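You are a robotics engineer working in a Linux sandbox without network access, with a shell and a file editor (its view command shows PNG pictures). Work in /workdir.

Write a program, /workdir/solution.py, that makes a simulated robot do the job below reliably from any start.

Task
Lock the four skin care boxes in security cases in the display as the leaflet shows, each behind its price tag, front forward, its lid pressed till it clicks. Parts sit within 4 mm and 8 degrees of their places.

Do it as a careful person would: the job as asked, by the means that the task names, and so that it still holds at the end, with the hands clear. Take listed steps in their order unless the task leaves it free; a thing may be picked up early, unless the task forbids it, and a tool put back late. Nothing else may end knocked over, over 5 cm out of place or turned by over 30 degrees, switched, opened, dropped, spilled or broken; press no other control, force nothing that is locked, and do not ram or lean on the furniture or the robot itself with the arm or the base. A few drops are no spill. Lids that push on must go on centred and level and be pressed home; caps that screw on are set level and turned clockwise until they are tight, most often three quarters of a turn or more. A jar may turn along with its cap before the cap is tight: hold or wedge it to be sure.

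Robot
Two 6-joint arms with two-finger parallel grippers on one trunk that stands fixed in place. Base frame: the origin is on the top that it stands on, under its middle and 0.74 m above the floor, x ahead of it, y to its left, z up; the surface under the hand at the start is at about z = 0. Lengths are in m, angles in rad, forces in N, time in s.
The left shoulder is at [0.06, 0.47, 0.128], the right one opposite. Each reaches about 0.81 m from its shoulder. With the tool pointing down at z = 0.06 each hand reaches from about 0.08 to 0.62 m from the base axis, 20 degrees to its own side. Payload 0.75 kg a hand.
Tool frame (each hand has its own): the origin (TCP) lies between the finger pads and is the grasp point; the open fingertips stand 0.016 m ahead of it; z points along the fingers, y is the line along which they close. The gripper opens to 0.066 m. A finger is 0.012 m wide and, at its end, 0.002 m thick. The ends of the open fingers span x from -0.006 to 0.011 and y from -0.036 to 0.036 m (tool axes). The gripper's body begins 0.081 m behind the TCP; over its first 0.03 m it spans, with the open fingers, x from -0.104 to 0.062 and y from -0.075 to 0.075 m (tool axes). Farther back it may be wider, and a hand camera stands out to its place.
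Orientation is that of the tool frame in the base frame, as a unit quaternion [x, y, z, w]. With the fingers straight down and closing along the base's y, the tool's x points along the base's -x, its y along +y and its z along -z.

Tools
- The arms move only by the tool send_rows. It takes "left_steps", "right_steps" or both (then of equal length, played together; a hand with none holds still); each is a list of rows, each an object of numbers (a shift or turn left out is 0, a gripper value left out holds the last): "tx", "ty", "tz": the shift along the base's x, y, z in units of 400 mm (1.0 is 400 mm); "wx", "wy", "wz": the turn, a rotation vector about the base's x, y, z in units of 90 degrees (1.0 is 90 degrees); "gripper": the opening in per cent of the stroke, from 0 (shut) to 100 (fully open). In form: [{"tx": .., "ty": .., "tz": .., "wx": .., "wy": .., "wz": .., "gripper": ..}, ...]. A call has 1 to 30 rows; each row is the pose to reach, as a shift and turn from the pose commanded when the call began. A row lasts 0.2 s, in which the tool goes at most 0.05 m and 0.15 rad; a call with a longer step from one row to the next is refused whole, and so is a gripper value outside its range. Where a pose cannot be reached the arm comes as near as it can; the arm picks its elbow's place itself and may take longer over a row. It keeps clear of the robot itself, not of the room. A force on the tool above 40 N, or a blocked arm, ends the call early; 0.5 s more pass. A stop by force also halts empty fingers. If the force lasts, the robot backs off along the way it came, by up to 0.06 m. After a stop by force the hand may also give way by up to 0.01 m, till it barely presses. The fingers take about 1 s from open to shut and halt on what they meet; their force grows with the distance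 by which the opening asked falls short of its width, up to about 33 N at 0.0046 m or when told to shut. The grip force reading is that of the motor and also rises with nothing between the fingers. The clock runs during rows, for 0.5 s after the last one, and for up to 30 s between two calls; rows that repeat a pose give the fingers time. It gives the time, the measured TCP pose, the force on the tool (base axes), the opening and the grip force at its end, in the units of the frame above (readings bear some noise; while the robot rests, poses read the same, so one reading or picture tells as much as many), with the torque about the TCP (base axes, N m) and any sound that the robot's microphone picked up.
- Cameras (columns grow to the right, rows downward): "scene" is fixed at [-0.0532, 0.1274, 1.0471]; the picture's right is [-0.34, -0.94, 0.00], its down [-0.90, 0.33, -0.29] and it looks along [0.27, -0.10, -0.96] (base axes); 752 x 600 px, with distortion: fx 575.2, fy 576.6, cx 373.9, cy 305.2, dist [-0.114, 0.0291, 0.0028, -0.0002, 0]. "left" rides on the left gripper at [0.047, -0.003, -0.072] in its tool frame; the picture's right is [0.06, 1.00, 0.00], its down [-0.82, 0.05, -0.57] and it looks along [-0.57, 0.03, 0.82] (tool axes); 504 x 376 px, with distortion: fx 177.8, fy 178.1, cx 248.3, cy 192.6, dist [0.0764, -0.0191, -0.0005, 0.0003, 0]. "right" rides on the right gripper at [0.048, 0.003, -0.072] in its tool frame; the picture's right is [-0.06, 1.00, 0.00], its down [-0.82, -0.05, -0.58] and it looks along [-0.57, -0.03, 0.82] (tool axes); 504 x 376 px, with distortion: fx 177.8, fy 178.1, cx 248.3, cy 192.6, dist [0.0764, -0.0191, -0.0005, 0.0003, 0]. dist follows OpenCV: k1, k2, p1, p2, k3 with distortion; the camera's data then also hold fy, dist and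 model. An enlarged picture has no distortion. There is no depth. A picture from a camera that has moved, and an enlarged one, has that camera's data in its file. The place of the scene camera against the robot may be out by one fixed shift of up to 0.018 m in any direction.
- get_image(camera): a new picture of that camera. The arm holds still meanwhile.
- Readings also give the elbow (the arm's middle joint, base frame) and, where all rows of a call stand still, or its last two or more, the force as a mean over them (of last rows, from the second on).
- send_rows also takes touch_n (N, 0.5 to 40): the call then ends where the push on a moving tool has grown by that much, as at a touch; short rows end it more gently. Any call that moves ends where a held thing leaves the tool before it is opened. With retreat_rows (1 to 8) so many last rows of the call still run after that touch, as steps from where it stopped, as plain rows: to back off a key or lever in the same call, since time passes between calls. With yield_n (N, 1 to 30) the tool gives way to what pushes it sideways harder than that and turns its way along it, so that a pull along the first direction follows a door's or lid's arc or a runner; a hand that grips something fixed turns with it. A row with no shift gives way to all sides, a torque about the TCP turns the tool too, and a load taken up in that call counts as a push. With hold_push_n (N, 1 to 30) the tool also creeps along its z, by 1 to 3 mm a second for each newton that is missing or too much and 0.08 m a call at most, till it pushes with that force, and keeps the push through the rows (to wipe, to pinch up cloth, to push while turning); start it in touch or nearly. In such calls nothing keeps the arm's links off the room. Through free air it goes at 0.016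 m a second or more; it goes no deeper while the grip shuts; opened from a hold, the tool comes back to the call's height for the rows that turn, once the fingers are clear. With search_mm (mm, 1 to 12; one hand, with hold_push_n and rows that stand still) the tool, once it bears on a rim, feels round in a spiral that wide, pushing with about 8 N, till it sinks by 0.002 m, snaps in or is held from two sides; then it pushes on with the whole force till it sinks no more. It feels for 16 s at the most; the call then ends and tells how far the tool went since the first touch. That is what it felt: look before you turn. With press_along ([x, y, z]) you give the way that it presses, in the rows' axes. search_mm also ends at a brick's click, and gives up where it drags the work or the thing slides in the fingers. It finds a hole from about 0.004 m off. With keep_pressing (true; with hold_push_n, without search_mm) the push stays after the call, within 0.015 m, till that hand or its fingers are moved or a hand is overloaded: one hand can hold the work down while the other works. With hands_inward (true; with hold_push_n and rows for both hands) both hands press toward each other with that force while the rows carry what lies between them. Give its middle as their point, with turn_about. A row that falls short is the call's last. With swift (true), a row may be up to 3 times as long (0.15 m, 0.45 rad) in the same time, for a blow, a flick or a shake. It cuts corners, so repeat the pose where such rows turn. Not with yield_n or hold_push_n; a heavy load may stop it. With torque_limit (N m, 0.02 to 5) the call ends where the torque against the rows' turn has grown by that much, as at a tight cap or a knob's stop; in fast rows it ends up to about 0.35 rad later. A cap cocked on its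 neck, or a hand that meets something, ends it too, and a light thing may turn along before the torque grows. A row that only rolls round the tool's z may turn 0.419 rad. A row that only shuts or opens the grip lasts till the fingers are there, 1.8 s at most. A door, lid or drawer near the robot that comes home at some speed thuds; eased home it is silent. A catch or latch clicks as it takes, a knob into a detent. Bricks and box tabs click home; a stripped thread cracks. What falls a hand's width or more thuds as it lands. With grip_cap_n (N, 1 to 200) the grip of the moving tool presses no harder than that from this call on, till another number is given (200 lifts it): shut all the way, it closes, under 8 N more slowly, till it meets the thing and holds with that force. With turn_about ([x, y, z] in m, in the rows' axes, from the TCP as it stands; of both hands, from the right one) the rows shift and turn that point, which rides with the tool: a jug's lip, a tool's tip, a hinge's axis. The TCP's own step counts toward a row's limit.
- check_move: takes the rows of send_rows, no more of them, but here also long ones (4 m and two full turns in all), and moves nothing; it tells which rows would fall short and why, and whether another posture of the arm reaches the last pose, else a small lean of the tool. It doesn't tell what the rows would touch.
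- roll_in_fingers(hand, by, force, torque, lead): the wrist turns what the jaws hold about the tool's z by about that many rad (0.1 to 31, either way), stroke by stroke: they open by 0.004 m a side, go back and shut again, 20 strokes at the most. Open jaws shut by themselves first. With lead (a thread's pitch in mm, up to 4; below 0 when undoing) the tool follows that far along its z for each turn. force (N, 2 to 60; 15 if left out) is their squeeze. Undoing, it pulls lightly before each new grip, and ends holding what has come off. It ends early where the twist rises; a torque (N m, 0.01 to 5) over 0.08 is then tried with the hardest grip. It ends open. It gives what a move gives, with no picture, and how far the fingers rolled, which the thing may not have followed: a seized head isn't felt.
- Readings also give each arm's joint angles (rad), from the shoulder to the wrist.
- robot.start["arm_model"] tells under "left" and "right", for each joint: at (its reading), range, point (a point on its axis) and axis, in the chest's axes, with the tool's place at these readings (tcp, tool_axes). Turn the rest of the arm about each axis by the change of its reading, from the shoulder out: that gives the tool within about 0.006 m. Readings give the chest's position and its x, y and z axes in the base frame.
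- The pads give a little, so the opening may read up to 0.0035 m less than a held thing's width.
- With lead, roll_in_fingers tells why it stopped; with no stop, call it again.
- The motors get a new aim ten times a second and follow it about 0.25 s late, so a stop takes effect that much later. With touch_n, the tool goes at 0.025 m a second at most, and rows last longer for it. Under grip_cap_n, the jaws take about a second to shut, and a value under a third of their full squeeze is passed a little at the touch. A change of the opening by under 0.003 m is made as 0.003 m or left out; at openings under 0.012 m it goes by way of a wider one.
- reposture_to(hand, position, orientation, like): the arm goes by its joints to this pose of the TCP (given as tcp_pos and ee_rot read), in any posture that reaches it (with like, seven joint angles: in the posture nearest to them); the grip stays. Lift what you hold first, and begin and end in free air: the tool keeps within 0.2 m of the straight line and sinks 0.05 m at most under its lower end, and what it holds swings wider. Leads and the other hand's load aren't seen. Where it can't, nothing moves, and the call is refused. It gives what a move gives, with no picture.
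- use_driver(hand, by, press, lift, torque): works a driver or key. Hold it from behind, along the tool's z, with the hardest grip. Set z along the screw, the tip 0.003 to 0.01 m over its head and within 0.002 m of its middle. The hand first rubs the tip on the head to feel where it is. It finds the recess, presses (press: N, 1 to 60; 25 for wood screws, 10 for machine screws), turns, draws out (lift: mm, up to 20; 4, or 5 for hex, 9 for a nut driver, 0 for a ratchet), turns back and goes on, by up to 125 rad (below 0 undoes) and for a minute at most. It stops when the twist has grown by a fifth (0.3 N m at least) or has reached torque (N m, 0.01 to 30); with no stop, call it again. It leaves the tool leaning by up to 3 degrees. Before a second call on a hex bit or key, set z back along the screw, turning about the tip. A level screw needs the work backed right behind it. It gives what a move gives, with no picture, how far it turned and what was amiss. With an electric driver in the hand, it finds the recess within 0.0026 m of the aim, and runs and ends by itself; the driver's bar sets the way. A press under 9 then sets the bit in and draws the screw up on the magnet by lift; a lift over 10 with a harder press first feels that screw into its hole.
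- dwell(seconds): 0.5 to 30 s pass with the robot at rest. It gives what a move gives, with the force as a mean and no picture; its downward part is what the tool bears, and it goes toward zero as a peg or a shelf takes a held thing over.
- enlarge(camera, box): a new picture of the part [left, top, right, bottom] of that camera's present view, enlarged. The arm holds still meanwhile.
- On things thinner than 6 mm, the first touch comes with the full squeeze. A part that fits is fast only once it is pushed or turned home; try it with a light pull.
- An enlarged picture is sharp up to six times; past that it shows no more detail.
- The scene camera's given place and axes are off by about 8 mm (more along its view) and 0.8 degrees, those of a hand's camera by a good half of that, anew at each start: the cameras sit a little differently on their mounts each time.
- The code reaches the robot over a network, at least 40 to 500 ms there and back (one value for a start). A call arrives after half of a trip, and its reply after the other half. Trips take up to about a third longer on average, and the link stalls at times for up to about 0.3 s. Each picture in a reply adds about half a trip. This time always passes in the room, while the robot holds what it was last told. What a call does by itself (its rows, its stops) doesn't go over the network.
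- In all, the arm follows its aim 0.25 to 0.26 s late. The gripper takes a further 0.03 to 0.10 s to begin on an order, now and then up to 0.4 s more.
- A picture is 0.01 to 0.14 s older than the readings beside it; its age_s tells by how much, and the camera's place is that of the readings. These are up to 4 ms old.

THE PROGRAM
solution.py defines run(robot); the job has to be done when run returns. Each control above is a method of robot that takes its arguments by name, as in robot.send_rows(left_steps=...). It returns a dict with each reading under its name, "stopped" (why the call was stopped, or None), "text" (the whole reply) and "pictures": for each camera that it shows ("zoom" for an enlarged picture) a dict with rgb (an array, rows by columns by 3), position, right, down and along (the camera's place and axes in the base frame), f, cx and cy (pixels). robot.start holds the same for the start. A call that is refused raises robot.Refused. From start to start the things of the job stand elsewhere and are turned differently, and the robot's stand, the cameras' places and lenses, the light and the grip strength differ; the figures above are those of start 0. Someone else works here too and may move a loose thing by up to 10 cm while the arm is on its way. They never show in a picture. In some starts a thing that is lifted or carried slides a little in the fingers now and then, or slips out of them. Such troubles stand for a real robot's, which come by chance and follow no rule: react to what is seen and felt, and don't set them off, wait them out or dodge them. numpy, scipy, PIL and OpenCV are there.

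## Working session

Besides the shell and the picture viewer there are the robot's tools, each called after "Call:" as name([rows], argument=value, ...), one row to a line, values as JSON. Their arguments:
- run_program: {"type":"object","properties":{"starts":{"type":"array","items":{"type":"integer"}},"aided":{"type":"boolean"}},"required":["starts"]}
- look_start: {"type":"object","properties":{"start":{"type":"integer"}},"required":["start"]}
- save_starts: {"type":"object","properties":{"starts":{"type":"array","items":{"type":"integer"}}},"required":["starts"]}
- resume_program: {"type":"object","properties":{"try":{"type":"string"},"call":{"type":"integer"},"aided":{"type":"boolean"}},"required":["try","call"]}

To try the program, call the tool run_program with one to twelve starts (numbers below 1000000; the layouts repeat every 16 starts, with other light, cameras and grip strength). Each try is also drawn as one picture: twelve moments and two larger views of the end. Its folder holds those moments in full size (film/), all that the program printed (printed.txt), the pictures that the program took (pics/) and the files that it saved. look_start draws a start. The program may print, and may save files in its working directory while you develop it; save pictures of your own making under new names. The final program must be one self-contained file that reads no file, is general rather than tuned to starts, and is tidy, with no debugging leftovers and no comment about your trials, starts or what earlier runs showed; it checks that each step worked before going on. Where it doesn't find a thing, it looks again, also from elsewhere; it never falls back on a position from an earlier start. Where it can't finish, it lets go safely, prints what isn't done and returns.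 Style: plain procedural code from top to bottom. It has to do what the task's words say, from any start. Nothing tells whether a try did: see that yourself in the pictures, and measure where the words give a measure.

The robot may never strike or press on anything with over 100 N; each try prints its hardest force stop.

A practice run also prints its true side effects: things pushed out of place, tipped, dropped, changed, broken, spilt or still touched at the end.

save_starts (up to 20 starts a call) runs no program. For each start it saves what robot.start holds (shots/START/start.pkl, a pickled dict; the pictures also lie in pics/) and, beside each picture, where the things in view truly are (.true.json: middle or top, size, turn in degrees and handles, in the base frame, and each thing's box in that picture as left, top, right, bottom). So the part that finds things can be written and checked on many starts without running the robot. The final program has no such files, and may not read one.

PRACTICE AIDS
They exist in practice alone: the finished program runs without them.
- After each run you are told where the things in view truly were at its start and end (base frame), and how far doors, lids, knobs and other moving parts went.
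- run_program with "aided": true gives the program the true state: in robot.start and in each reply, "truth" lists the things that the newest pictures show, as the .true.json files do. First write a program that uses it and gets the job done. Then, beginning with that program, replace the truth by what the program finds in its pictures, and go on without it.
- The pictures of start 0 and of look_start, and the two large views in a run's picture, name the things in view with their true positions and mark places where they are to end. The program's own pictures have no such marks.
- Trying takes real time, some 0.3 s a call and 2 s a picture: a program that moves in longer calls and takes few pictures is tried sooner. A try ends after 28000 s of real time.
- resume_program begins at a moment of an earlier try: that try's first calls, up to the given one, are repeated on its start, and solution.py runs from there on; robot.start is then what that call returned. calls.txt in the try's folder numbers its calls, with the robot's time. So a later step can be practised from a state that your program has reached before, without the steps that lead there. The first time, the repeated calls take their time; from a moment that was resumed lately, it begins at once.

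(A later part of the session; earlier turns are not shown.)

```bash
cd /workdir; cat src/00_head.py src/10_models.py src/30_arm.py src/35_motion.py
```

```text
"""Lock four skin care boxes in security cases in a display.

Order of work, as on the leaflet: cases into the pockets, boxes into the cases, lids pressed on.
Places come from fitting edge models of the parts to the pictures.  The scene camera finds
the parts; the hand camera then measures the hand, the held part and its place before every grip
and every insertion.
"""
import itertools

import cv2
import numpy as np
from scipy.spatial.transform import Rotation

MM = 0.001
DEG = np.pi / 180
HANDS = ("left", "right")
UP = np.array([0.0, 0.0, 1.0])
STROKE = 0.066
SHOULDER = {"left": np.array([0.06, 0.47, 0.128]), "right": np.array([0.06, -0.47, 0.128])}


class Trouble(Exception):
    """A step did not work."""


# ---------------------------------------------------------------- poses

def rot_x(a):
    c, s = np.cos(a), np.sin(a)
    return np.array([[1.0, 0, 0], [0, c, -s], [0, s, c]])


def rot_y(a):
    c, s = np.cos(a), np.sin(a)
    return np.array([[c, 0, s], [0, 1.0, 0], [-s, 0, c]])


def rot_z(a):
    c, s = np.cos(a), np.sin(a)
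    return np.array([[c, -s, 0], [s, c, 0], [0, 0, 1.0]])


def pose(p=(0, 0, 0), R=np.eye(3)):
    T = np.eye(4)
    T[:3, :3] = R
    T[:3, 3] = p
    return T


def inverse(T):
    return pose(-T[:3, :3].T @ T[:3, 3], T[:3, :3].T)


def place(T, points):
    return np.asarray(points) @ T[:3, :3].T + T[:3, 3]


def shifted(T, by):
    return pose(T[:3, 3] + by, T[:3, :3])


def nudged(T, d):
    """T shifted by d[:3] and turned about its own origin by the rotation vector d[3:]."""
    return pose(T[:3, 3] + d[:3], cv2.Rodrigues(np.array(d[3:], float))[0] @ T[:3, :3])


def offset(A, B):
    """The nudge that takes B to A."""
    return np.r_[A[:3, 3] - B[:3, 3], Rotation.from_matrix(A[:3, :3] @ B[:3, :3].T).as_rotvec()]


def spread(shift_mm, turn_deg):
    """Covariance of a nudge from its standard deviations."""
    return np.diag(np.r_[np.ones(3) * shift_mm * MM, np.ones(3) * turn_deg * DEG] ** 2)


def norm(v):
    return np.linalg.norm(v, axis=-1)


def unit(v):
    return v / (norm(v)[..., None] + 1e-12)


# ---------------------------------------------------------------- shapes of the things
# A thing's frame lies in the middle of its bounding box, z up, its front towards -y.

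SIZE = {name: np.array(size) * MM for name, size in {
    "tall case": (42, 42, 86), "wide case": (64, 48, 50),
    "tall lid": (48, 48, 34), "wide lid": (70, 54, 34),
    "serum": (34, 34, 98), "night cream": (56, 40, 62),
    "day cream": (56, 40, 62), "sun fluid": (34, 34, 98),
    "display": (305, 80.2, 26), "leaflet": (420.5, 300.7, 3)}.items()}
BOXES = ("serum", "night cream", "day cream", "sun fluid")
CASE_FLOOR, CASE_WALL, CASE_BAND, LID_KNOB, POCKET_FLOOR, BOX_FOOT = np.array([3, 1.3, 7, 3, 8, 4]) * MM
# The display's pockets from the robot's left to its right: place along the display, size, box.
POCKETS = ((-117.4 * MM, "tall", "serum"), (-44.15 * MM, "wide", "night cream"),
           (44.15 * MM, "wide", "day cream"), (117.4 * MM, "tall", "sun fluid"))
# A finger's outline as its hand's camera sees it, in tool axes, with y counted from its pad.
FINGER = np.array([(-25.2, 6.5, -50.1), (-2.2, 0.4, 16.9), (8.5, 0.1, 15.1), (19.2, 22.5, -36.7)]) * MM

# The middle of the pads in tool axes.
PAD = np.array([3, 0, 8]) * MM

# Weights on red, green and blue under which a material stands out from what lies round it.
LIGHT = np.array([0.33, 0.34, 0.33])
CLEAR = np.array([-0.9, 0.0, 1.5])
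GREY = np.array([-1.0, 0.0, 1.25])
RIM = np.array([-0.35, 0.2, 1.0])
GREEN = np.array([-0.3, 1.0, -0.7])
TINT = {"serum": np.array([-0.1, -0.9, 0.8]), "night cream": np.array([0.5, -0.9, -0.1]),
        "day cream": np.array([-1.0, 0.3, 0.4]), "sun fluid": np.array([0.8, -0.3, -0.8])}


def edge(a, b, inward, normal, other, outline, crease=(0, 0, 0), width=0.0):
    """An edge of the face with this normal; other is the normal of the face beyond it.

    outline and crease weigh the colours where that other face is turned away and where it is seen.
    With a width, it is a thin line and not a step.
    """
    return np.r_[a, b, inward, normal, other, outline, crease, width]


def block_edges(middle, size, colour):
    edges = []
    for i, j in itertools.permutations(range(3), 2):
        ei, ej, ek = np.eye(3)[[i, j, 3 - i - j]]
        for si, sj in itertools.product((-1, 1), repeat=2):
            m = middle + (si * ei + sj * ej) * size / 2
            edges.append(edge(m - ek * size / 2, m + ek * size / 2, -sj * ej, si * ei, sj * ej, colour, LIGHT))
    return edges


def outline_edges(corners, colour, normal=UP, width=0.0):
    middle = np.mean(corners, axis=0)
    return [edge(a, b, unit(middle - (a + b) / 2), normal, -normal, colour, width=width)
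            for a, b in zip(corners, np.roll(corners, 1, axis=0))]


def rectangle(x, y, z, half_x, half_y):
    return np.array([[x + i * half_x, y + j * half_y, z] for i, j in ((-1, -1), (1, -1), (1, 1), (-1, 1))])


def circle(x, y, z, radius, n):
    a = np.arange(n) * 2 * np.pi / n
    radius = radius / np.cos(np.pi / n)
    return np.c_[x + radius * np.cos(a), y + radius * np.sin(a), np.full(n, z)]


def finger_outline(side, opening):
    return (FINGER + [0, opening / 2, 0]) * [1, side, 1]


def shape_from(edges, blocks):
    """A shape: samples every few millimetres along its edges, and its opaque blocks (middle, size)."""
    edges = np.array(edges)
    count = np.maximum(1, (norm(edges[:, 3:6] - edges[:, :3]) - 2 * MM) // (4 * MM)).astype(int)
    number = np.repeat(np.arange(len(edges)), count)
    e = edges[number]
    share = np.concatenate([(np.arange(n) + 1.0) / (n + 1) for n in count])[:, None]
    return dict(point=e[:, :3] + share * (e[:, 3:6] - e[:, :3]), along=unit(e[:, 3:6] - e[:, :3]),
                inward=e[:, 6:9], normal=e[:, 9:12], other=e[:, 12:15], outline=e[:, 15:18],
                crease=e[:, 18:21], width=e[:, 21], number=number, blocks=blocks)


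def build_shape(kind):
    size = SIZE[kind]
    top = size[2] / 2
    if kind in BOXES:
        blocks = [(np.zeros(3), size)]
        edges = block_edges(*blocks[0], TINT[kind])
    elif kind.endswith("lid"):
        blocks = [(-UP * LID_KNOB / 2, size - UP * LID_KNOB)]
        edges = block_edges(*blocks[0], -LIGHT) + outline_edges(circle(0, 0, top, 11 * MM, 20), LIGHT)
    elif kind.endswith("case"):
        blocks = [(UP * (CASE_FLOOR / 2 - top), np.r_[size[:2], CASE_FLOOR])]
        edges = block_edges(*blocks[0], CLEAR)
        edges += outline_edges(rectangle(0, 0, top, *(size[:2] / 2 - 0.2 * MM)), RIM, width=1.3 * MM)
    elif kind == "leaflet":
        blocks = [(np.zeros(3), size)]
        edges = outline_edges(rectangle(0, 0, top, *size[:2] / 2), LIGHT)
    else:
        rail = np.array([size[0], 3.75 * MM, 27.3 * MM])
        blocks = [(np.zeros(3), size), (np.array([0, -size[1] - rail[1], rail[2] - size[2]]) / 2, rail)]
        edges = block_edges(*blocks[0], -LIGHT) + block_edges(*blocks[1], GREEN)
        for x, form, _ in POCKETS:
            edges += outline_edges(rectangle(x, 0, top, *(SIZE[form + " case"][:2] / 2 + 4.25 * MM)), -LIGHT)
        tab = np.array([14, 49.6, 2]) * MM
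        for side in (-1, 1):
            edges += block_edges(np.array([side * (size[0] + tab[0]), 0, tab[2] - size[2]]) / 2, tab, -LIGHT)
    return shape_from(edges, blocks)


def side_on_case(kind):
    """A case that is seen from the side shows only its floor and the band round its mouth."""
    size, blocks = SIZE[kind], SHAPE[kind]["blocks"]
    edges = block_edges(*blocks[0], GREY)
    for i, side in itertools.product((0, 1), (-1, 1)):
        across = np.eye(3)[i]
        band = np.r_[size[:2], CASE_BAND] * (1 - across) + across * CASE_WALL
        middle = UP * (size[2] - CASE_BAND) / 2 + side * across * (size - CASE_WALL) / 2
        edges += [e for e in block_edges(middle, band, GREY) if e[1 - i] != e[4 - i]]
    return shape_from(edges, blocks)


def upright(T):
    return T[2, 2] > 0.9


def side_on(thing, eye):
    """Whether a thing is a fallen case that is seen from the side."""
    T = thing["pose"]
    return bool(thing.get("tumbled") and "case" in thing["kind"] and unit(eye - T[:3, 3]) @ T[:3, 2] < 0.75)


SHAPE = {kind: build_shape(kind) for kind in SIZE}
SHAPE.update({kind + " side on": side_on_case(kind) for kind in ("tall case", "wide case")})
SHAPE["fingers"] = shape_from([e for side in (-1, 1) for e in outline_edges(finger_outline(side, STROKE), -LIGHT, -UP)[1:]], [])
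# The front and inner edges of the two plates on which the arms stand, in the base frame.
SHAPE["plates"] = shape_from([e for side in (-1, 1) for e in outline_edges(
    (circle(0, 0, 5 * MM, 102.3 * MM, 8) @ rot_z(112.5 * DEG) + SHOULDER["left"] * [1, 1, 0]) * [1, side, 1], -LIGHT)[1:5]], [])

# ---------------------------------------------------------------- arm geometry

UPPER_ARM, ELBOW_OFFSET, FOREARM, HAND_LENGTH = np.hypot(0.3, 0.06), np.arctan2(0.06, 0.3), 0.3, 0.1997
JOINT_LOW = np.array([-2.9, -1.7, 0.3, -1.6, 0.15, -3.02])
JOINT_HIGH = np.array([2.9, 1.2, 3.05, 1.6, 2.18, 3.02])


def links(hand, q):
    """Elbow, wrist, tool pose and joint axes at these joint angles."""
    waist = rot_z(q[0])
    fore = waist @ rot_y(q[1] + q[2])
    rolled = fore @ rot_z(q[3])
    R = rolled @ rot_y(q[4]) @ rot_z(q[5])
    elbow = SHOULDER[hand] + UPPER_ARM * (waist @ rot_y(q[1] + ELBOW_OFFSET))[:, 2]
    wrist = elbow + FOREARM * fore[:, 2]
    axes = np.array([UP, waist[:, 1], waist[:, 1], fore[:, 2], rolled[:, 1], R[:, 2]])
    return elbow, wrist, pose(wrist + HAND_LENGTH * R[:, 2], R), axes


def tool_pose(hand, q):
    return links(hand, q)[2]


def joint_angles(hand, T):
    """Joint angles for a tool pose; beyond reach, those of the stretched arm."""
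    w = T[:3, 3] - HAND_LENGTH * T[:3, 2] - SHOULDER[hand]
    c = np.clip((w @ w - UPPER_ARM ** 2 - FOREARM ** 2) / (2 * UPPER_ARM * FOREARM), -1, 0.975)
    bend, swing = np.arccos(c), np.arctan2(w[1], w[0])
    lean = np.arctan2(np.hypot(w[0], w[1]), w[2]) - np.arctan2(FOREARM * np.sin(bend), UPPER_ARM + FOREARM * c)
    M = (rot_z(swing) @ rot_y(lean + bend)).T @ T[:3, :3]
    return np.array([swing, lean - ELBOW_OFFSET, bend + ELBOW_OFFSET, np.arctan2(M[1, 2], M[0, 2]),
                     np.arccos(np.clip(M[2, 2], -1, 1)), np.arctan2(M[2, 1], -M[2, 0])])


def joint_room(q):
    """The least distance of any joint from its limit."""
    return min((q - JOINT_LOW).min(), (JOINT_HIGH - q).min())


def jacobian(hand, q):
    elbow, wrist, T, axes = links(hand, q)
    pivots = np.array([SHOULDER[hand], SHOULDER[hand], elbow, wrist, wrist, wrist])
    return np.c_[np.cross(axes, T[:3, 3] - pivots), axes].T


def lever(arm_vector):
    """How a nudge of a frame moves a frame that is fixed to it at this distance."""
    A = np.eye(6)
    A[:3, 3:] = np.cross(arm_vector, np.eye(3))
    return A


# ---------------------------------------------------------------- moving by the readings

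LAG_UP = np.array([3.0, -2.0, 1.0, 3.0, 5.0, 3.0]) / 1000
LAG_DOWN = np.array([-3.0, -36.0, -15.0, -3.0, -4.0, -3.0]) / 1000


def reading(job, hand):
    return pose(job["reply"][hand + "_tcp_pos"], Rotation.from_quat(job["reply"][hand + "_ee_rot"]).as_matrix())


def reposture(job, hand, T):
    """Go to a pose in free air; the pose commanded is then known exactly."""
    q, side = joint_angles(hand, T), -np.sign(SHOULDER[hand][1])
    job["reply"] = job["robot"].reposture_to(hand=hand, position=T[:3, 3].tolist(),
                                             orientation=Rotation.from_matrix(T[:3, :3]).as_quat().tolist(),
                                             like=np.insert(q * [side, 1, 1, side, 1, side], 2, 0).tolist())
    job[hand].update(command=T, synced=True)


def rows_to(start, poses):
    steps = [offset(T, start) / np.repeat([0.4, np.pi / 2], 3) for T in poses]
    return [dict(zip(("tx", "ty", "tz", "wx", "wy", "wz"), step.tolist())) for step in steps]


def send(job, hand, commands, opening=None):
    """Play commanded poses, with more rows between those that lie too far apart."""
    arm = job[hand]
    poses = []
    for T in commands:
        last = poses[-1] if poses else arm["command"]
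        d = offset(T, last)
        n = int(max(norm(d[:3]) / 0.049, norm(d[3:]) / 0.148)) + 1
        poses += [nudged(last, d * (i + 1) / n) for i in range(n)]
    while poses:
        batch = list(itertools.takewhile(lambda T: norm(offset(T, arm["command"])[3:]) < 2.9, poses[:30]))
        rows = rows_to(arm["command"], batch)
        if opening is not None:
            for row in rows:
                row["gripper"] = float(np.clip(100 * opening / STROKE, 0, 100))
        reply = job["reply"] = job["robot"].send_rows(**{hand + "_steps": rows})
        arm["command"], poses = batch[-1], poses[len(batch):]
        if arm["load"] and any(sound in str(reply.get("heard")) for sound in ("snap", "click")):
            arm["load"]["clicked"] = True
        if "out of reach" in reply["text"]:
            arm["failed"].append(true_tool(hand, joint_angles(hand, batch[-1]), arm["errors"]))
        if reply["stopped"] or "out of reach" in reply["text"]:
            for side in HANDS if reply["stopped"] else [hand]:
                job[side].update(command=reading(job, side), synced=False)
            raise Trouble("the %s arm fell short: %s" % (hand, reply["stopped"] or "out of reach"))


def lag_scale(hand, q):
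    """The shoulder's friction grows with the load of the outstretched arm."""
    return np.array([1, max(norm((links(hand, q)[1] - SHOULDER[hand])[:2]), 0.12) / 0.43, 1, 1, 1, 1])


def follow(job, hand, path, opening=None):
    """Take the joints along a path, each commanded ahead by its friction lag, and learn that lag anew."""
    arm = job[hand]
    first = last = joint_angles(hand, reading(job, hand))
    ahead = (joint_angles(hand, arm["command"]) - first) / lag_scale(hand, first)
    way, commands = np.zeros(6), []
    for q in path:
        going = np.abs(q - last) > 0.0012
        way = np.where(going, np.sign(q - last), way)
        last = np.where(going, q, last)
        lag = np.where(way > 0, arm["lag_up"], np.where(way < 0, arm["lag_down"], ahead))
        commands.append(tool_pose(hand, np.clip(q + lag * lag_scale(hand, q), JOINT_LOW - 0.1, JOINT_HIGH + 0.015)))
    send(job, hand, commands + commands[-1:], opening)
    now = joint_angles(hand, reading(job, hand))
    behind = (joint_angles(hand, arm["command"]) - now) / lag_scale(hand, now)
    if arm["synced"] and np.abs(now - path[-1]).max() < 0.02:
        arm["lag_up"] += 0.5 * (way > 0) * np.clip(behind - arm["lag_up"], -0.006, 0.006)
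        arm["lag_down"] += 0.5 * (way < 0) * np.clip(behind - arm["lag_down"], -0.006, 0.006)


def timed(hand, corners, speed):
    """Joint angles, one set a row, along a line of joint angles; it starts and ends slowly."""
    poses = [tool_pose(hand, q) for q in corners]
    steps = [offset(b, a) for a, b in zip(poses, poses[1:])]
    marks = np.r_[0, np.cumsum([max(norm(d[:3]) / (0.2 * speed), norm(d[3:]) / 0.13, 1e-6) for d in steps])]
    pace = np.ones(int(marks[-1] + 1.9))
    pace[0] *= 0.7
    pace[-1] *= 0.35
    at = np.cumsum(pace) / pace.sum() * marks[-1]
    return np.array([np.interp(at, marks, column) for column in np.transpose(corners)]).T
```

```bash
cd /workdir; cat src/40_eyes.py src/60_act.py
```

```text
# ---------------------------------------------------------------- where a hand truly is
# The readings are off by errors that the hand camera reveals.  A Kalman filter keeps them for each arm:
# joint offsets (6), sag (2), the foot's place (6), the tool's seat (6) and a rest that changes on the way (6).

ERROR_SIZE = np.r_[[2.5 * DEG] * 6, [DEG] * 2, [2 * MM] * 3, [0.3 * DEG] * 3, [2 * MM] * 3, [0.6 * DEG] * 3, [MM] * 3, [0.3 * DEG] * 3]


def sag(q, errors):
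    return np.array([0, errors[6] * (np.sin(q[1]) + np.sin(q[1] + q[2]) - 1), errors[7] * (np.sin(q[1] + q[2]) - 1), 0, 0, 0])


def foot_error(hand, errors):
    return nudged(pose(SHOULDER[hand]), errors[8:14]) @ pose(-SHOULDER[hand])


def true_tool(hand, q, errors):
    """The tool's true pose at these readings of the joints."""
    T = tool_pose(hand, q + errors[:6] + sag(q, errors))
    return nudged(foot_error(hand, errors) @ T @ nudged(pose(), errors[14:20]), errors[20:])


def joints_for(job, hand, T):
    """The readings of the joints at which the tool truly has this pose."""
    errors = job[hand]["errors"]
    T = inverse(foot_error(hand, errors)) @ nudged(T, -errors[20:]) @ inverse(nudged(pose(), errors[14:20]))
    q = joint_angles(hand, T) - errors[:6]
    return q - sag(q, errors)


def joints_now(job, hand):
    return joint_angles(hand, reading(job, hand))


def tool_now(job, hand):
    return true_tool(hand, joints_now(job, hand), job[hand]["errors"])


def error_gradient(hand, q, errors, mount):
    """The true pose of what is mounted on the tool, and how it moves with each error."""
    T = true_tool(hand, q, errors) @ mount
    return T, np.array([offset(true_tool(hand, q, errors + 1e-5 * e) @ mount, T) / 1e-5 for e in np.eye(len(errors))]).T


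def doubt_at(job, hand, q):
    """How far the tool may be from where it is thought to be at these joint angles (one standard deviation)."""
    H = error_gradient(hand, q, job[hand]["errors"], pose())[1][:3]
    return np.sqrt(np.linalg.eigvalsh(H @ job[hand]["doubt"] @ H.T).max())


def camera_mount(picture, given):
    """How well a picture shows the open fingers, and where the hand camera sits by them."""
    fits = []
    for depth in (-8 * MM, 0, 8 * MM):
        fingers = dict(kind="fingers", pose=pose(given[:3, 2] * depth), cov=spread(8, 0.5))
        for shift, _ in best_shifts(picture, [visible_edges(picture, given, fingers)], 30, 2, 1):
            fingers["pose"] = shifted(fingers["pose"], given[:3, :2] @ shift * 0.07 / picture["f"])
            fits += fit([picture], steady(given), [fingers])[1]
    best = max(fits, key=lambda fingers: fingers["support"], default=dict(support=0, pose=pose()))
    return best["support"], inverse(best["pose"]) @ given if best["support"] > 0.4 else given


def mask_fingers(job, hand, picture):
    covered = np.zeros_like(picture["free"])
    for side in (-1, 1):
        outline = finger_outline(side, job["reply"][hand + "_width"])
        rest = outline[[3, 0, 0]] + np.array([(1.5, 200, 0), (-10, 200, -25), (-10, 3, -25)]) * MM * [1, side, 1]
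        cv2.fillPoly(covered, [np.rint(project(picture, job[hand]["mount"], np.r_[outline, rest])[0]).astype(np.int32)], 1)
    covered[:16] = 1
    picture["free"] &= 1 - cv2.dilate(covered, np.ones((7, 7), np.uint8))
    return picture


def picture_of(job, camera):
    return prepare(job["robot"].get_image(camera=camera)["pictures"][camera])


def among(thing, things):
    return any(thing is other for other in things)


def without(job, thing):
    """The job as it would stand without this thing."""
    return dict(job, things=[other for other in job["things"] if other is not thing])


def on_table(job):
    """The things whose place is known and that no hand holds."""
    return [thing for thing in job["things"] if not thing.get("lost") and not thing.get("held")]


def present_grip(picture, arm):
    """The grip that fits the picture best: the last one, or one to which the load can have slid between the pads."""
    eye = steady(arm["mount"])
    load = dict(arm["load"], held=False, pose=inverse(arm["grip"]), cov=spread(2, 3))
    last = fit([picture], eye, [load], (5, 3, 2))[1][0]
    if last["support"] > 0.8:
        return arm["grip"]
    guesses = []
    for turn, drop, sideways in itertools.product(np.arange(-30, 31, 5) * DEG, np.arange(-4, 25, 4) * MM, np.arange(-12, 13, 3) * MM):
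        T = pose(PAD + (sideways, 0, drop), rot_y(turn)) @ pose(-PAD) @ load["pose"]
        edges = visible_edges(picture, eye["pose"], dict(load, pose=T))
        guesses += [(score - 0.3 * abs(turn), T) for _, score in best_shifts(picture, [edges], 3, 3, 1)]
    best, most = arm["grip"], last["support"] + 0.1
    for _, T in sorted(guesses, key=lambda guess: -guess[0])[:6]:
        new = fit([picture], eye, [dict(load, pose=T, cov=spread(np.array([5, 1, 5]), np.array([2, 6, 1])))])[1][0]
        merit = new["support"] * min(1, new["seen"] / max(last["seen"], 1)) ** 0.5 - 0.4 * norm(offset(new["pose"], load["pose"])[3:])
        if merit > most:
            best, most = inverse(new["pose"]), merit
    return best


def anchored(job, thing):
    """A part has little play in its slot, so each picture reckons it from its place anew."""
    kind = thing["kind"]
    if thing.get("slot") is None:
        return thing
    return dict(thing, prior=turned_like(goal_pose(job, kind, thing["slot"]), thing["pose"], kind),
                cov=resting(1.3, 1.5) if kind in BOXES else resting(0.8, 1))


def learn_errors(arm, hand, q, camera):
    """Correct an arm's errors by the measured pose of its camera."""
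    before = arm["errors"]
    for _ in range(3):
        eye, H = error_gradient(hand, q, arm["errors"], arm["mount"])
        S = H @ arm["doubt"] @ H.T
        gain = arm["doubt"] @ H.T @ np.linalg.inv(S)
        arm["errors"] = before + gain @ (offset(camera["pose"], eye) + H @ (arm["errors"] - before))
    arm["doubt"] = arm["doubt"] - gain @ (S - camera["cov"]) @ gain.T


def look(job, hand, focus=(), picture=None):
    """Measure the hand, its load and the things in its view.  False if the picture doesn't match what is expected."""
    picture = mask_fingers(job, hand, picture or picture_of(job, hand))
    arm, q = job[hand], joints_now(job, hand)
    kept = np.r_[np.ones(20), np.full(6, np.exp(-norm(q - arm["looked_at"]) / 0.3))]
    arm["errors"] = arm["errors"] * kept
    arm["doubt"] = arm["doubt"] * np.outer(kept, kept) + np.diag(ERROR_SIZE ** 2 * np.r_[np.full(20, 0.0004), 1.15 - kept[20:] ** 2])
    arm["looked_at"] = q
    eye, H = error_gradient(hand, q, arm["errors"], arm["mount"])
    camera = dict(pose=eye, cov=H @ arm["doubt"] @ H.T)
    blur = 2.5 * picture["f"] * np.sqrt(np.trace(camera["cov"][3:, 3:]) / 3 + np.trace(camera["cov"][:3, :3]) / 3 / 0.17 ** 2)
    load = [arm["load"]] if arm["load"] else []
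    for thing in load:
        arm["grip"] = present_grip(picture, arm)
        thing["pose"] = eye @ inverse(arm["grip"] @ arm["mount"])
        thing["cov"] = lever(thing["pose"][:3, 3] - tool_now(job, hand)[:3, 3])
        thing["cov"] = thing["cov"] @ spread(2, 3) @ thing["cov"].T
    known = on_table(job) + load
    amount = {id(thing): visible_edges(picture, eye, thing, known)["weight"].sum() for thing in known}
    near = [t for t in on_table(job) if amount[id(t)] > 3 and t["kind"] != "leaflet" and (among(t, focus) or not t.get("missed"))]
    chosen = load + sorted(near, key=lambda t: -amount[id(t)] - 1000 * among(t, focus))[:7]
    others = [thing for thing in known if not among(thing, chosen)]
    start = [anchored(job, thing) for thing in chosen]
    refined, fitted = align(picture, camera, start, others, blur if blur > 7 else 0)
    if match(fitted) < 0.8:
        wider = align(picture, camera, start, others, max(1.5 * blur, 16))
        if match(wider[1]) > match(fitted) + 0.03:
            refined, fitted = wider
    arm.update(picture=picture, eye=refined)
    for thing in known:
        thing.update(seen=0, support=0)
    for thing, new in zip(chosen, fitted):
        thing.update(seen=new["seen"], support=new["support"])
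    for thing, new in zip(load, fitted):
        if confirmed(thing):
            arm["grip"] = inverse(new["pose"]) @ refined["pose"] @ inverse(arm["mount"])
            thing["pose"] = new["pose"] if match(fitted) >= 0.5 else tool_now(job, hand) @ inverse(arm["grip"])
    if match(fitted) < 0.5:
        return False
    learn_errors(arm, hand, q, refined)
    for thing, new in list(zip(chosen, fitted))[len(load):]:
        if confirmed(thing) and thing["kind"] != "display":
            if thing.get("slot") is None or thing["seen"] > 12 and thing["support"] > 0.75:
                thing.update(pose=new["pose"], cov=new["cov"] + resting(0.4, 0.4))
            read(picture, refined["pose"], thing, known)
            thing["missed"] = False
        elif thing["seen"] > 18 and thing["support"] < 0.2 and thing["kind"] != "display" and thing.get("slot") is None:
            thing["missed"] = True
    return True


def confirmed(thing):
    """Whether the last picture showed a thing where it is thought to be."""
    return thing["seen"] > 6 and thing["support"] > 0.55


# ---------------------------------------------------------------- the scene camera

PLATES = dict(kind="plates", pose=pose(), cov=spread(0.3, 0.03))


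def enlarged(job, picture, point, times):
    """An enlarged picture of the scene camera round a point."""
    ray = (project(picture, job["scene"]["pose"], point)[0] - picture["centre"]) / picture["f"]
    uv = picture["centre"] + picture["f"] * ray * (1 + np.dot(picture["barrel"], [ray @ ray, (ray @ ray) ** 2]))
    whole = np.array(picture["free"].shape[::-1])
    half = whole / times / 2
    uv = np.clip(uv, half, whole - half)
    return prepare(job["robot"].enlarge(camera="scene", box=[int(v) for v in np.r_[uv - half, uv + half]])["pictures"]["zoom"])


def first_survey(job):
    """Calibrate the scene camera and find the things in its picture."""
    picture = picture_of(job, "scene")
    given = dict(pose=picture["given"], cov=spread(12, 0.8))
    camera, plates = align(picture, given, [PLATES], [], 45)
    camera = camera if match(plates) > 0.4 else given
    things = search(picture, camera, [kind for kind in COUNT for _ in range(COUNT[kind])], [])
    pictures = [picture]
    for reaches in ((5, 3, 2, 2), (8, 5, 3, 2, 2)):
        start = [dict(thing, cov=resting(10, 5)) for thing in things]
        camera, (_, *things) = fit(pictures, dict(given, pose=camera["pose"], prior=given["pose"]), [PLATES] + start, reaches)
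        job["scene"] = camera
        if len(pictures) == 1:
            points = [t["pose"][:3, 3] for t in things if t["kind"] in BOXES or (t["kind"] != "display" and t["merit"] < 0.7)]
            points += [p for t in things if t["kind"] == "display" for p in place(t["pose"], [(-0.09, 0, 0), (0.09, 0, 0)])]
            pictures += [enlarged(job, picture, point, 4.5) for point in points]
    job["things"] = [dict(t, cov=t["cov"] + resting(0.4, 0.4 * (t["kind"] != "display"))) for t in things if t["support"] > 0.5]
    job["bare"] = without_parts(picture, camera["pose"], job["things"])
    for thing, zoom in itertools.product(job["things"], pictures[1:]):
        read(zoom, camera["pose"], thing, job["things"])


# ---------------------------------------------------------------- moving among the things

def other_hand(hand):
    return HANDS[1 - HANDS.index(hand)]


def glide(job, hand, T, speed=0.06):
    """Straight to a true pose nearby."""
    follow(job, hand, timed(hand, straight(job, hand, tool_now(job, hand), T), speed))


def travel(job, hand, T, opening=None, lowest=0.0):
    """To a true pose, over whatever stands between."""
    arm, width = job[hand], max(job["reply"][hand + "_width"], opening or 0)
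    moving = carrying(arm["load"], arm["grip"], width) if arm["load"] else hand_blocks(width)
    legs = route(job, hand, tool_now(job, hand), T, moving, obstacles(job), lowest)
    if legs is None:
        raise Trouble("no clear way for the %s arm" % hand)
    arm["parked"] = False
    if legs:
        follow(job, hand, np.concatenate([timed(hand, leg, 0.17) for leg in legs]), opening)


def parking(hand):
    side = np.sign(SHOULDER[hand][1])
    return pose((0.14, 0.7 * side, 0.3), rot_z(1.2 * side) @ rot_y(np.pi))


def park(job, hand):
    """Out of the way of the other arm and of the scene camera."""
    if not job[hand]["parked"]:
        try:
            travel(job, hand, parking(hand), lowest=0.2)
        except Trouble:
            now = tool_now(job, hand)
            glide(job, hand, shifted(now, UP * max(0, 0.2 - now[2, 3])))
            job[hand]["synced"] = False
    if not job[hand]["synced"]:
        reposture(job, hand, parking(hand))
    job[hand]["parked"] = True


def set_opening(job, hand, opening):
    send(job, hand, [job[hand]["command"]], opening)
    return job["reply"][hand + "_width"]


def grasping(job, hand, width):
    """Shut the fingers and tell whether they stop at this width."""
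    return -4.5 * MM < set_opening(job, hand, 0) - width < 2 * MM


def see(job, hand, thing):
    """Look, and make sure that a thing is where it is thought to be."""
    if not look(job, hand, [thing]) or not confirmed(thing):
        lose(job, thing)
        raise Trouble("the %s is not seen where it was" % thing["kind"])


# ---------------------------------------------------------------- taking and setting down

STIFFNESS = np.array([90.0, 190.0, 190.0, 20.0, 35.0, 10.0])
FINGERTIPS = np.array([(-6, 0, 17), (11, 0, 17)]) * MM


def pick(job, plan):
    hand, thing, grip, width = plan["hand"], plan["thing"], plan["grip"], plan["width"]
    arm = job[hand]
    arm["opening"] = min(STROKE, width + 0.02)
    park(job, other_hand(hand))
    rise = hover_rise(thing, thing["pose"] @ grip)
    for _ in range(4):
        unsure = doubt_at(job, hand, joints_for(job, hand, thing["pose"] @ grip)) > 3.5 * MM
        travel(job, hand, shifted(thing["pose"] @ grip, UP * (rise + 0.04 * unsure)), arm["opening"])
        see(job, hand, thing)
        miss = offset(tool_now(job, hand), shifted(thing["pose"] @ grip, UP * rise))
        if norm(miss[:3]) < 4 * MM and norm(miss[3:]) < 3 * DEG:
            break
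    for speed in (0.09, 0.06, 0.06):
        glide(job, hand, thing["pose"] @ grip, speed)
        see(job, hand, thing)
        miss = offset(tool_now(job, hand), thing["pose"] @ grip)
        if norm(miss[:3]) < 2.5 * MM and norm(miss[3:]) < 2 * DEG:
            break
    if norm(miss[:3]) > 6 * MM or not grasping(job, hand, width):
        arm["failed"].append(thing["pose"] @ grip)
        raise Trouble("the fingers did not close on the " + thing["kind"])
    thing.update(held=True, slot=None, regrip=False, clicked=False)
    along_pads = [1, 0, 1] * (inverse(thing["pose"] @ grip) @ tool_now(job, hand))[:3, 3]
    arm.update(load=thing, grip=grip @ pose(along_pads), width=width)


def see_load(job, plan):
    """Look at the held thing and at its slot; where it has slid in the fingers, make sure that the plan still works."""
    hand, thing, parts = plan["hand"], plan["thing"], in_slot(job, plan["slot"])
    placed = look(job, hand, [thing, display_of(job)] + parts)
    if not confirmed(thing) or not placed and plan["slot"] is not None:
        raise Trouble("the %s is not seen in the fingers and over its place" % thing["kind"])
    slide = offset(job[hand]["grip"], plan["grip"])
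    if norm(slide[:3]) > 5 * MM or norm(slide[3:]) > 4 * DEG:
        plan["grip"] = job[hand]["grip"]
        if not with_goals(job, [plan], [plan["goal"]], 0.02, obstacles(job, parts), most_lean(thing["kind"], plan["slot"])):
            raise Trouble("the %s slid in the fingers" % thing["kind"])


def seat_of(job, plan):
    """The planned goal, moved to where the slot's case truly stands."""
    goal = plan["goal"]
    for case in in_slot(job, plan["slot"])[:1]:
        nominal = goal_pose(job, case["kind"], plan["slot"])
        d = min((offset(case["pose"] @ S, nominal) for S in symmetries(case["kind"])), key=lambda d: abs(d[5]))
        goal = nudged(goal, d * [1, 1, 0, 0, 0, 1])
    return goal


def foot_gap(job, plan, height):
    """The nudge that takes the held thing's foot to this height over its seat, and how far its corners are out sideways."""
    thing, wanted = plan["thing"], shifted(seat_of(job, plan), UP * height)
    half = SIZE[thing["kind"]] / 2
    foot, corners = pose(-UP * half[2]), rectangle(0, 0, -half[2], half[0], half[1])
    return offset(wanted @ foot, thing["pose"] @ foot), norm((place(thing["pose"], corners) - place(wanted, corners))[:, :2]).max()


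def trim(job, hand, gap):
    """Close a small sideways gap of the load's foot by the waist and the wrist alone, which have little friction."""
    q, load, free = joints_now(job, hand), job[hand]["load"], [0, 3, 4, 5]
    foot = place(load["pose"], -UP * SIZE[load["kind"]][2] / 2)
    J = lever(foot - tool_now(job, hand)[:3, 3]) @ jacobian(hand, q)
    allowed = np.array([0.3 * MM, 0.3 * MM, 5 * MM, 0.8 * DEG, 0.8 * DEG, 0.4 * DEG])
    q[free] += np.linalg.lstsq(J[:, free] / allowed[:, None], gap / allowed, rcond=None)[0]
    follow(job, hand, [q])


def enter(job, plan, entry, within):
    """Line the held thing up just over the height at which it meets its seat's rim, and take it in."""
    hand, kind, over = plan["hand"], plan["thing"]["kind"], entry + 5 * MM
    glide(job, hand, shifted(seat_of(job, plan), UP * over) @ job[hand]["grip"])
    for _ in range(10):
        see_load(job, plan)
        gap, sideways = foot_gap(job, plan, over)
        near = -4.5 * MM < gap[2] < 4 * MM and norm(gap[3:5]) < 2.2 * DEG and sideways < 5 * MM
        if sideways < within and (near or gap[2] > 0) or gap[2] > 7.5 * MM and sideways < 2.5 * MM:
            break
        if near:
            trim(job, hand, gap)
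        else:
            glide(job, hand, shifted(seat_of(job, plan), UP * over) @ job[hand]["grip"])
        within += 0.15 * MM
    else:
        raise Trouble("the %s does not line up with its place" % kind)
    for _ in range(2):
        glide(job, hand, shifted(tool_now(job, hand), foot_gap(job, plan, entry - 5 * MM)[0][:3]), 0.03)
        see_load(job, plan)
        gap, sideways = foot_gap(job, plan, entry - 5 * MM)
        if gap[2] > -4 * MM and sideways < 4 * MM:
            return
    raise Trouble("the %s does not go in" % kind)


def press(job, hand):
    """Push straight down, harder by steps, till the lid clicks.  The joints give like springs."""
    lid, rest = job[hand]["load"], job[hand]["command"]
    give, aim, felt = jacobian(hand, joints_now(job, hand))[2] / STIFFNESS, 0.0, 0.0
    while not lid["clicked"] and felt < 36 and aim < 70:
        aim += np.clip(0.45 * (35 - felt), 2.5, 14)
        send(job, hand, [tool_pose(hand, joint_angles(hand, rest) - give * share) for share in (aim - 2, aim, aim, aim)])
        felt = job["reply"][hand + "_force"][2]
    send(job, hand, [rest, rest])
    if not lid["clicked"]:
        raise Trouble("the lid did not click")


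def let_go(job, hand, T, slot):
    """Open the fingers, take the load to rest at this pose, and rise from it."""
    arm, thing = job[hand], job[hand]["load"]
    opening = min(STROKE, arm["width"] + 0.012)
    if set_opening(job, hand, opening) < opening - 5 * MM and thing["kind"] in BOXES and slot is not None:
        raise Trouble("the fingers are hemmed in")
    doubt = 0 if slot is not None else doubt_at(job, hand, joints_now(job, hand))
    thing.update(held=False, pose=T, cov=resting(1.2 + doubt / MM, 2), slot=slot, tumbled=not upright(T) or unread(thing) and thing.get("tumbled"))
    arm["load"] = None
    now = tool_now(job, hand)
    glide(job, hand, shifted(now, UP * hover_rise(thing, now)), 0.12)


def lock(job, plan):
    """Take a lid down over its box and press it home.  Once it has clicked, nothing but letting go is left."""
    hand, lid = plan["hand"], plan["thing"]
    try:
        enter(job, plan, entry_depth(lid["kind"], plan["slot"]), 1.2 * MM)
        enter(job, plan, LID_OVERLAP, 0.8 * MM)
        press(job, hand)
    except Trouble:
        if not lid["clicked"]:
            raise
        if tool_now(job, hand)[2, 3] > (seat_of(job, plan) @ job[hand]["grip"])[2, 3] + 4 * MM:
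            glide(job, hand, seat_of(job, plan) @ job[hand]["grip"], 0.03)


def put(job, plan):
    hand, thing, slot = plan["hand"], plan["thing"], plan["slot"]
    arm, kind = job[hand], thing["kind"]
    entry = 0 if slot is None else entry_depth(kind, slot)
    travel(job, hand, shifted(plan["goal"], UP * (entry + 0.015)) @ arm["grip"])
    see_load(job, plan)
    if slot is None:
        glide(job, hand, plan["goal"] @ arm["grip"], 0.04)
    elif "lid" in kind:
        lock(job, plan)
    else:
        enter(job, plan, entry, 1.2 * MM)
        seat = seat_of(job, plan)
        rim = seat[2, 3] - SIZE[kind][2] / 2 + entry
        tips = place(seat @ arm["grip"], FINGERTIPS)[:, 2].min()
        glide(job, hand, shifted(seat, UP * max(0.7 * MM, rim + 5 * MM - tips)) @ arm["grip"])
    let_go(job, hand, seat_of(job, plan), slot)
    if not look(job, hand, [thing]) or thing["support"] < 0.5:
        thing["missed"] = True
        raise Trouble("the %s is not seen where it was set down" % kind)
```

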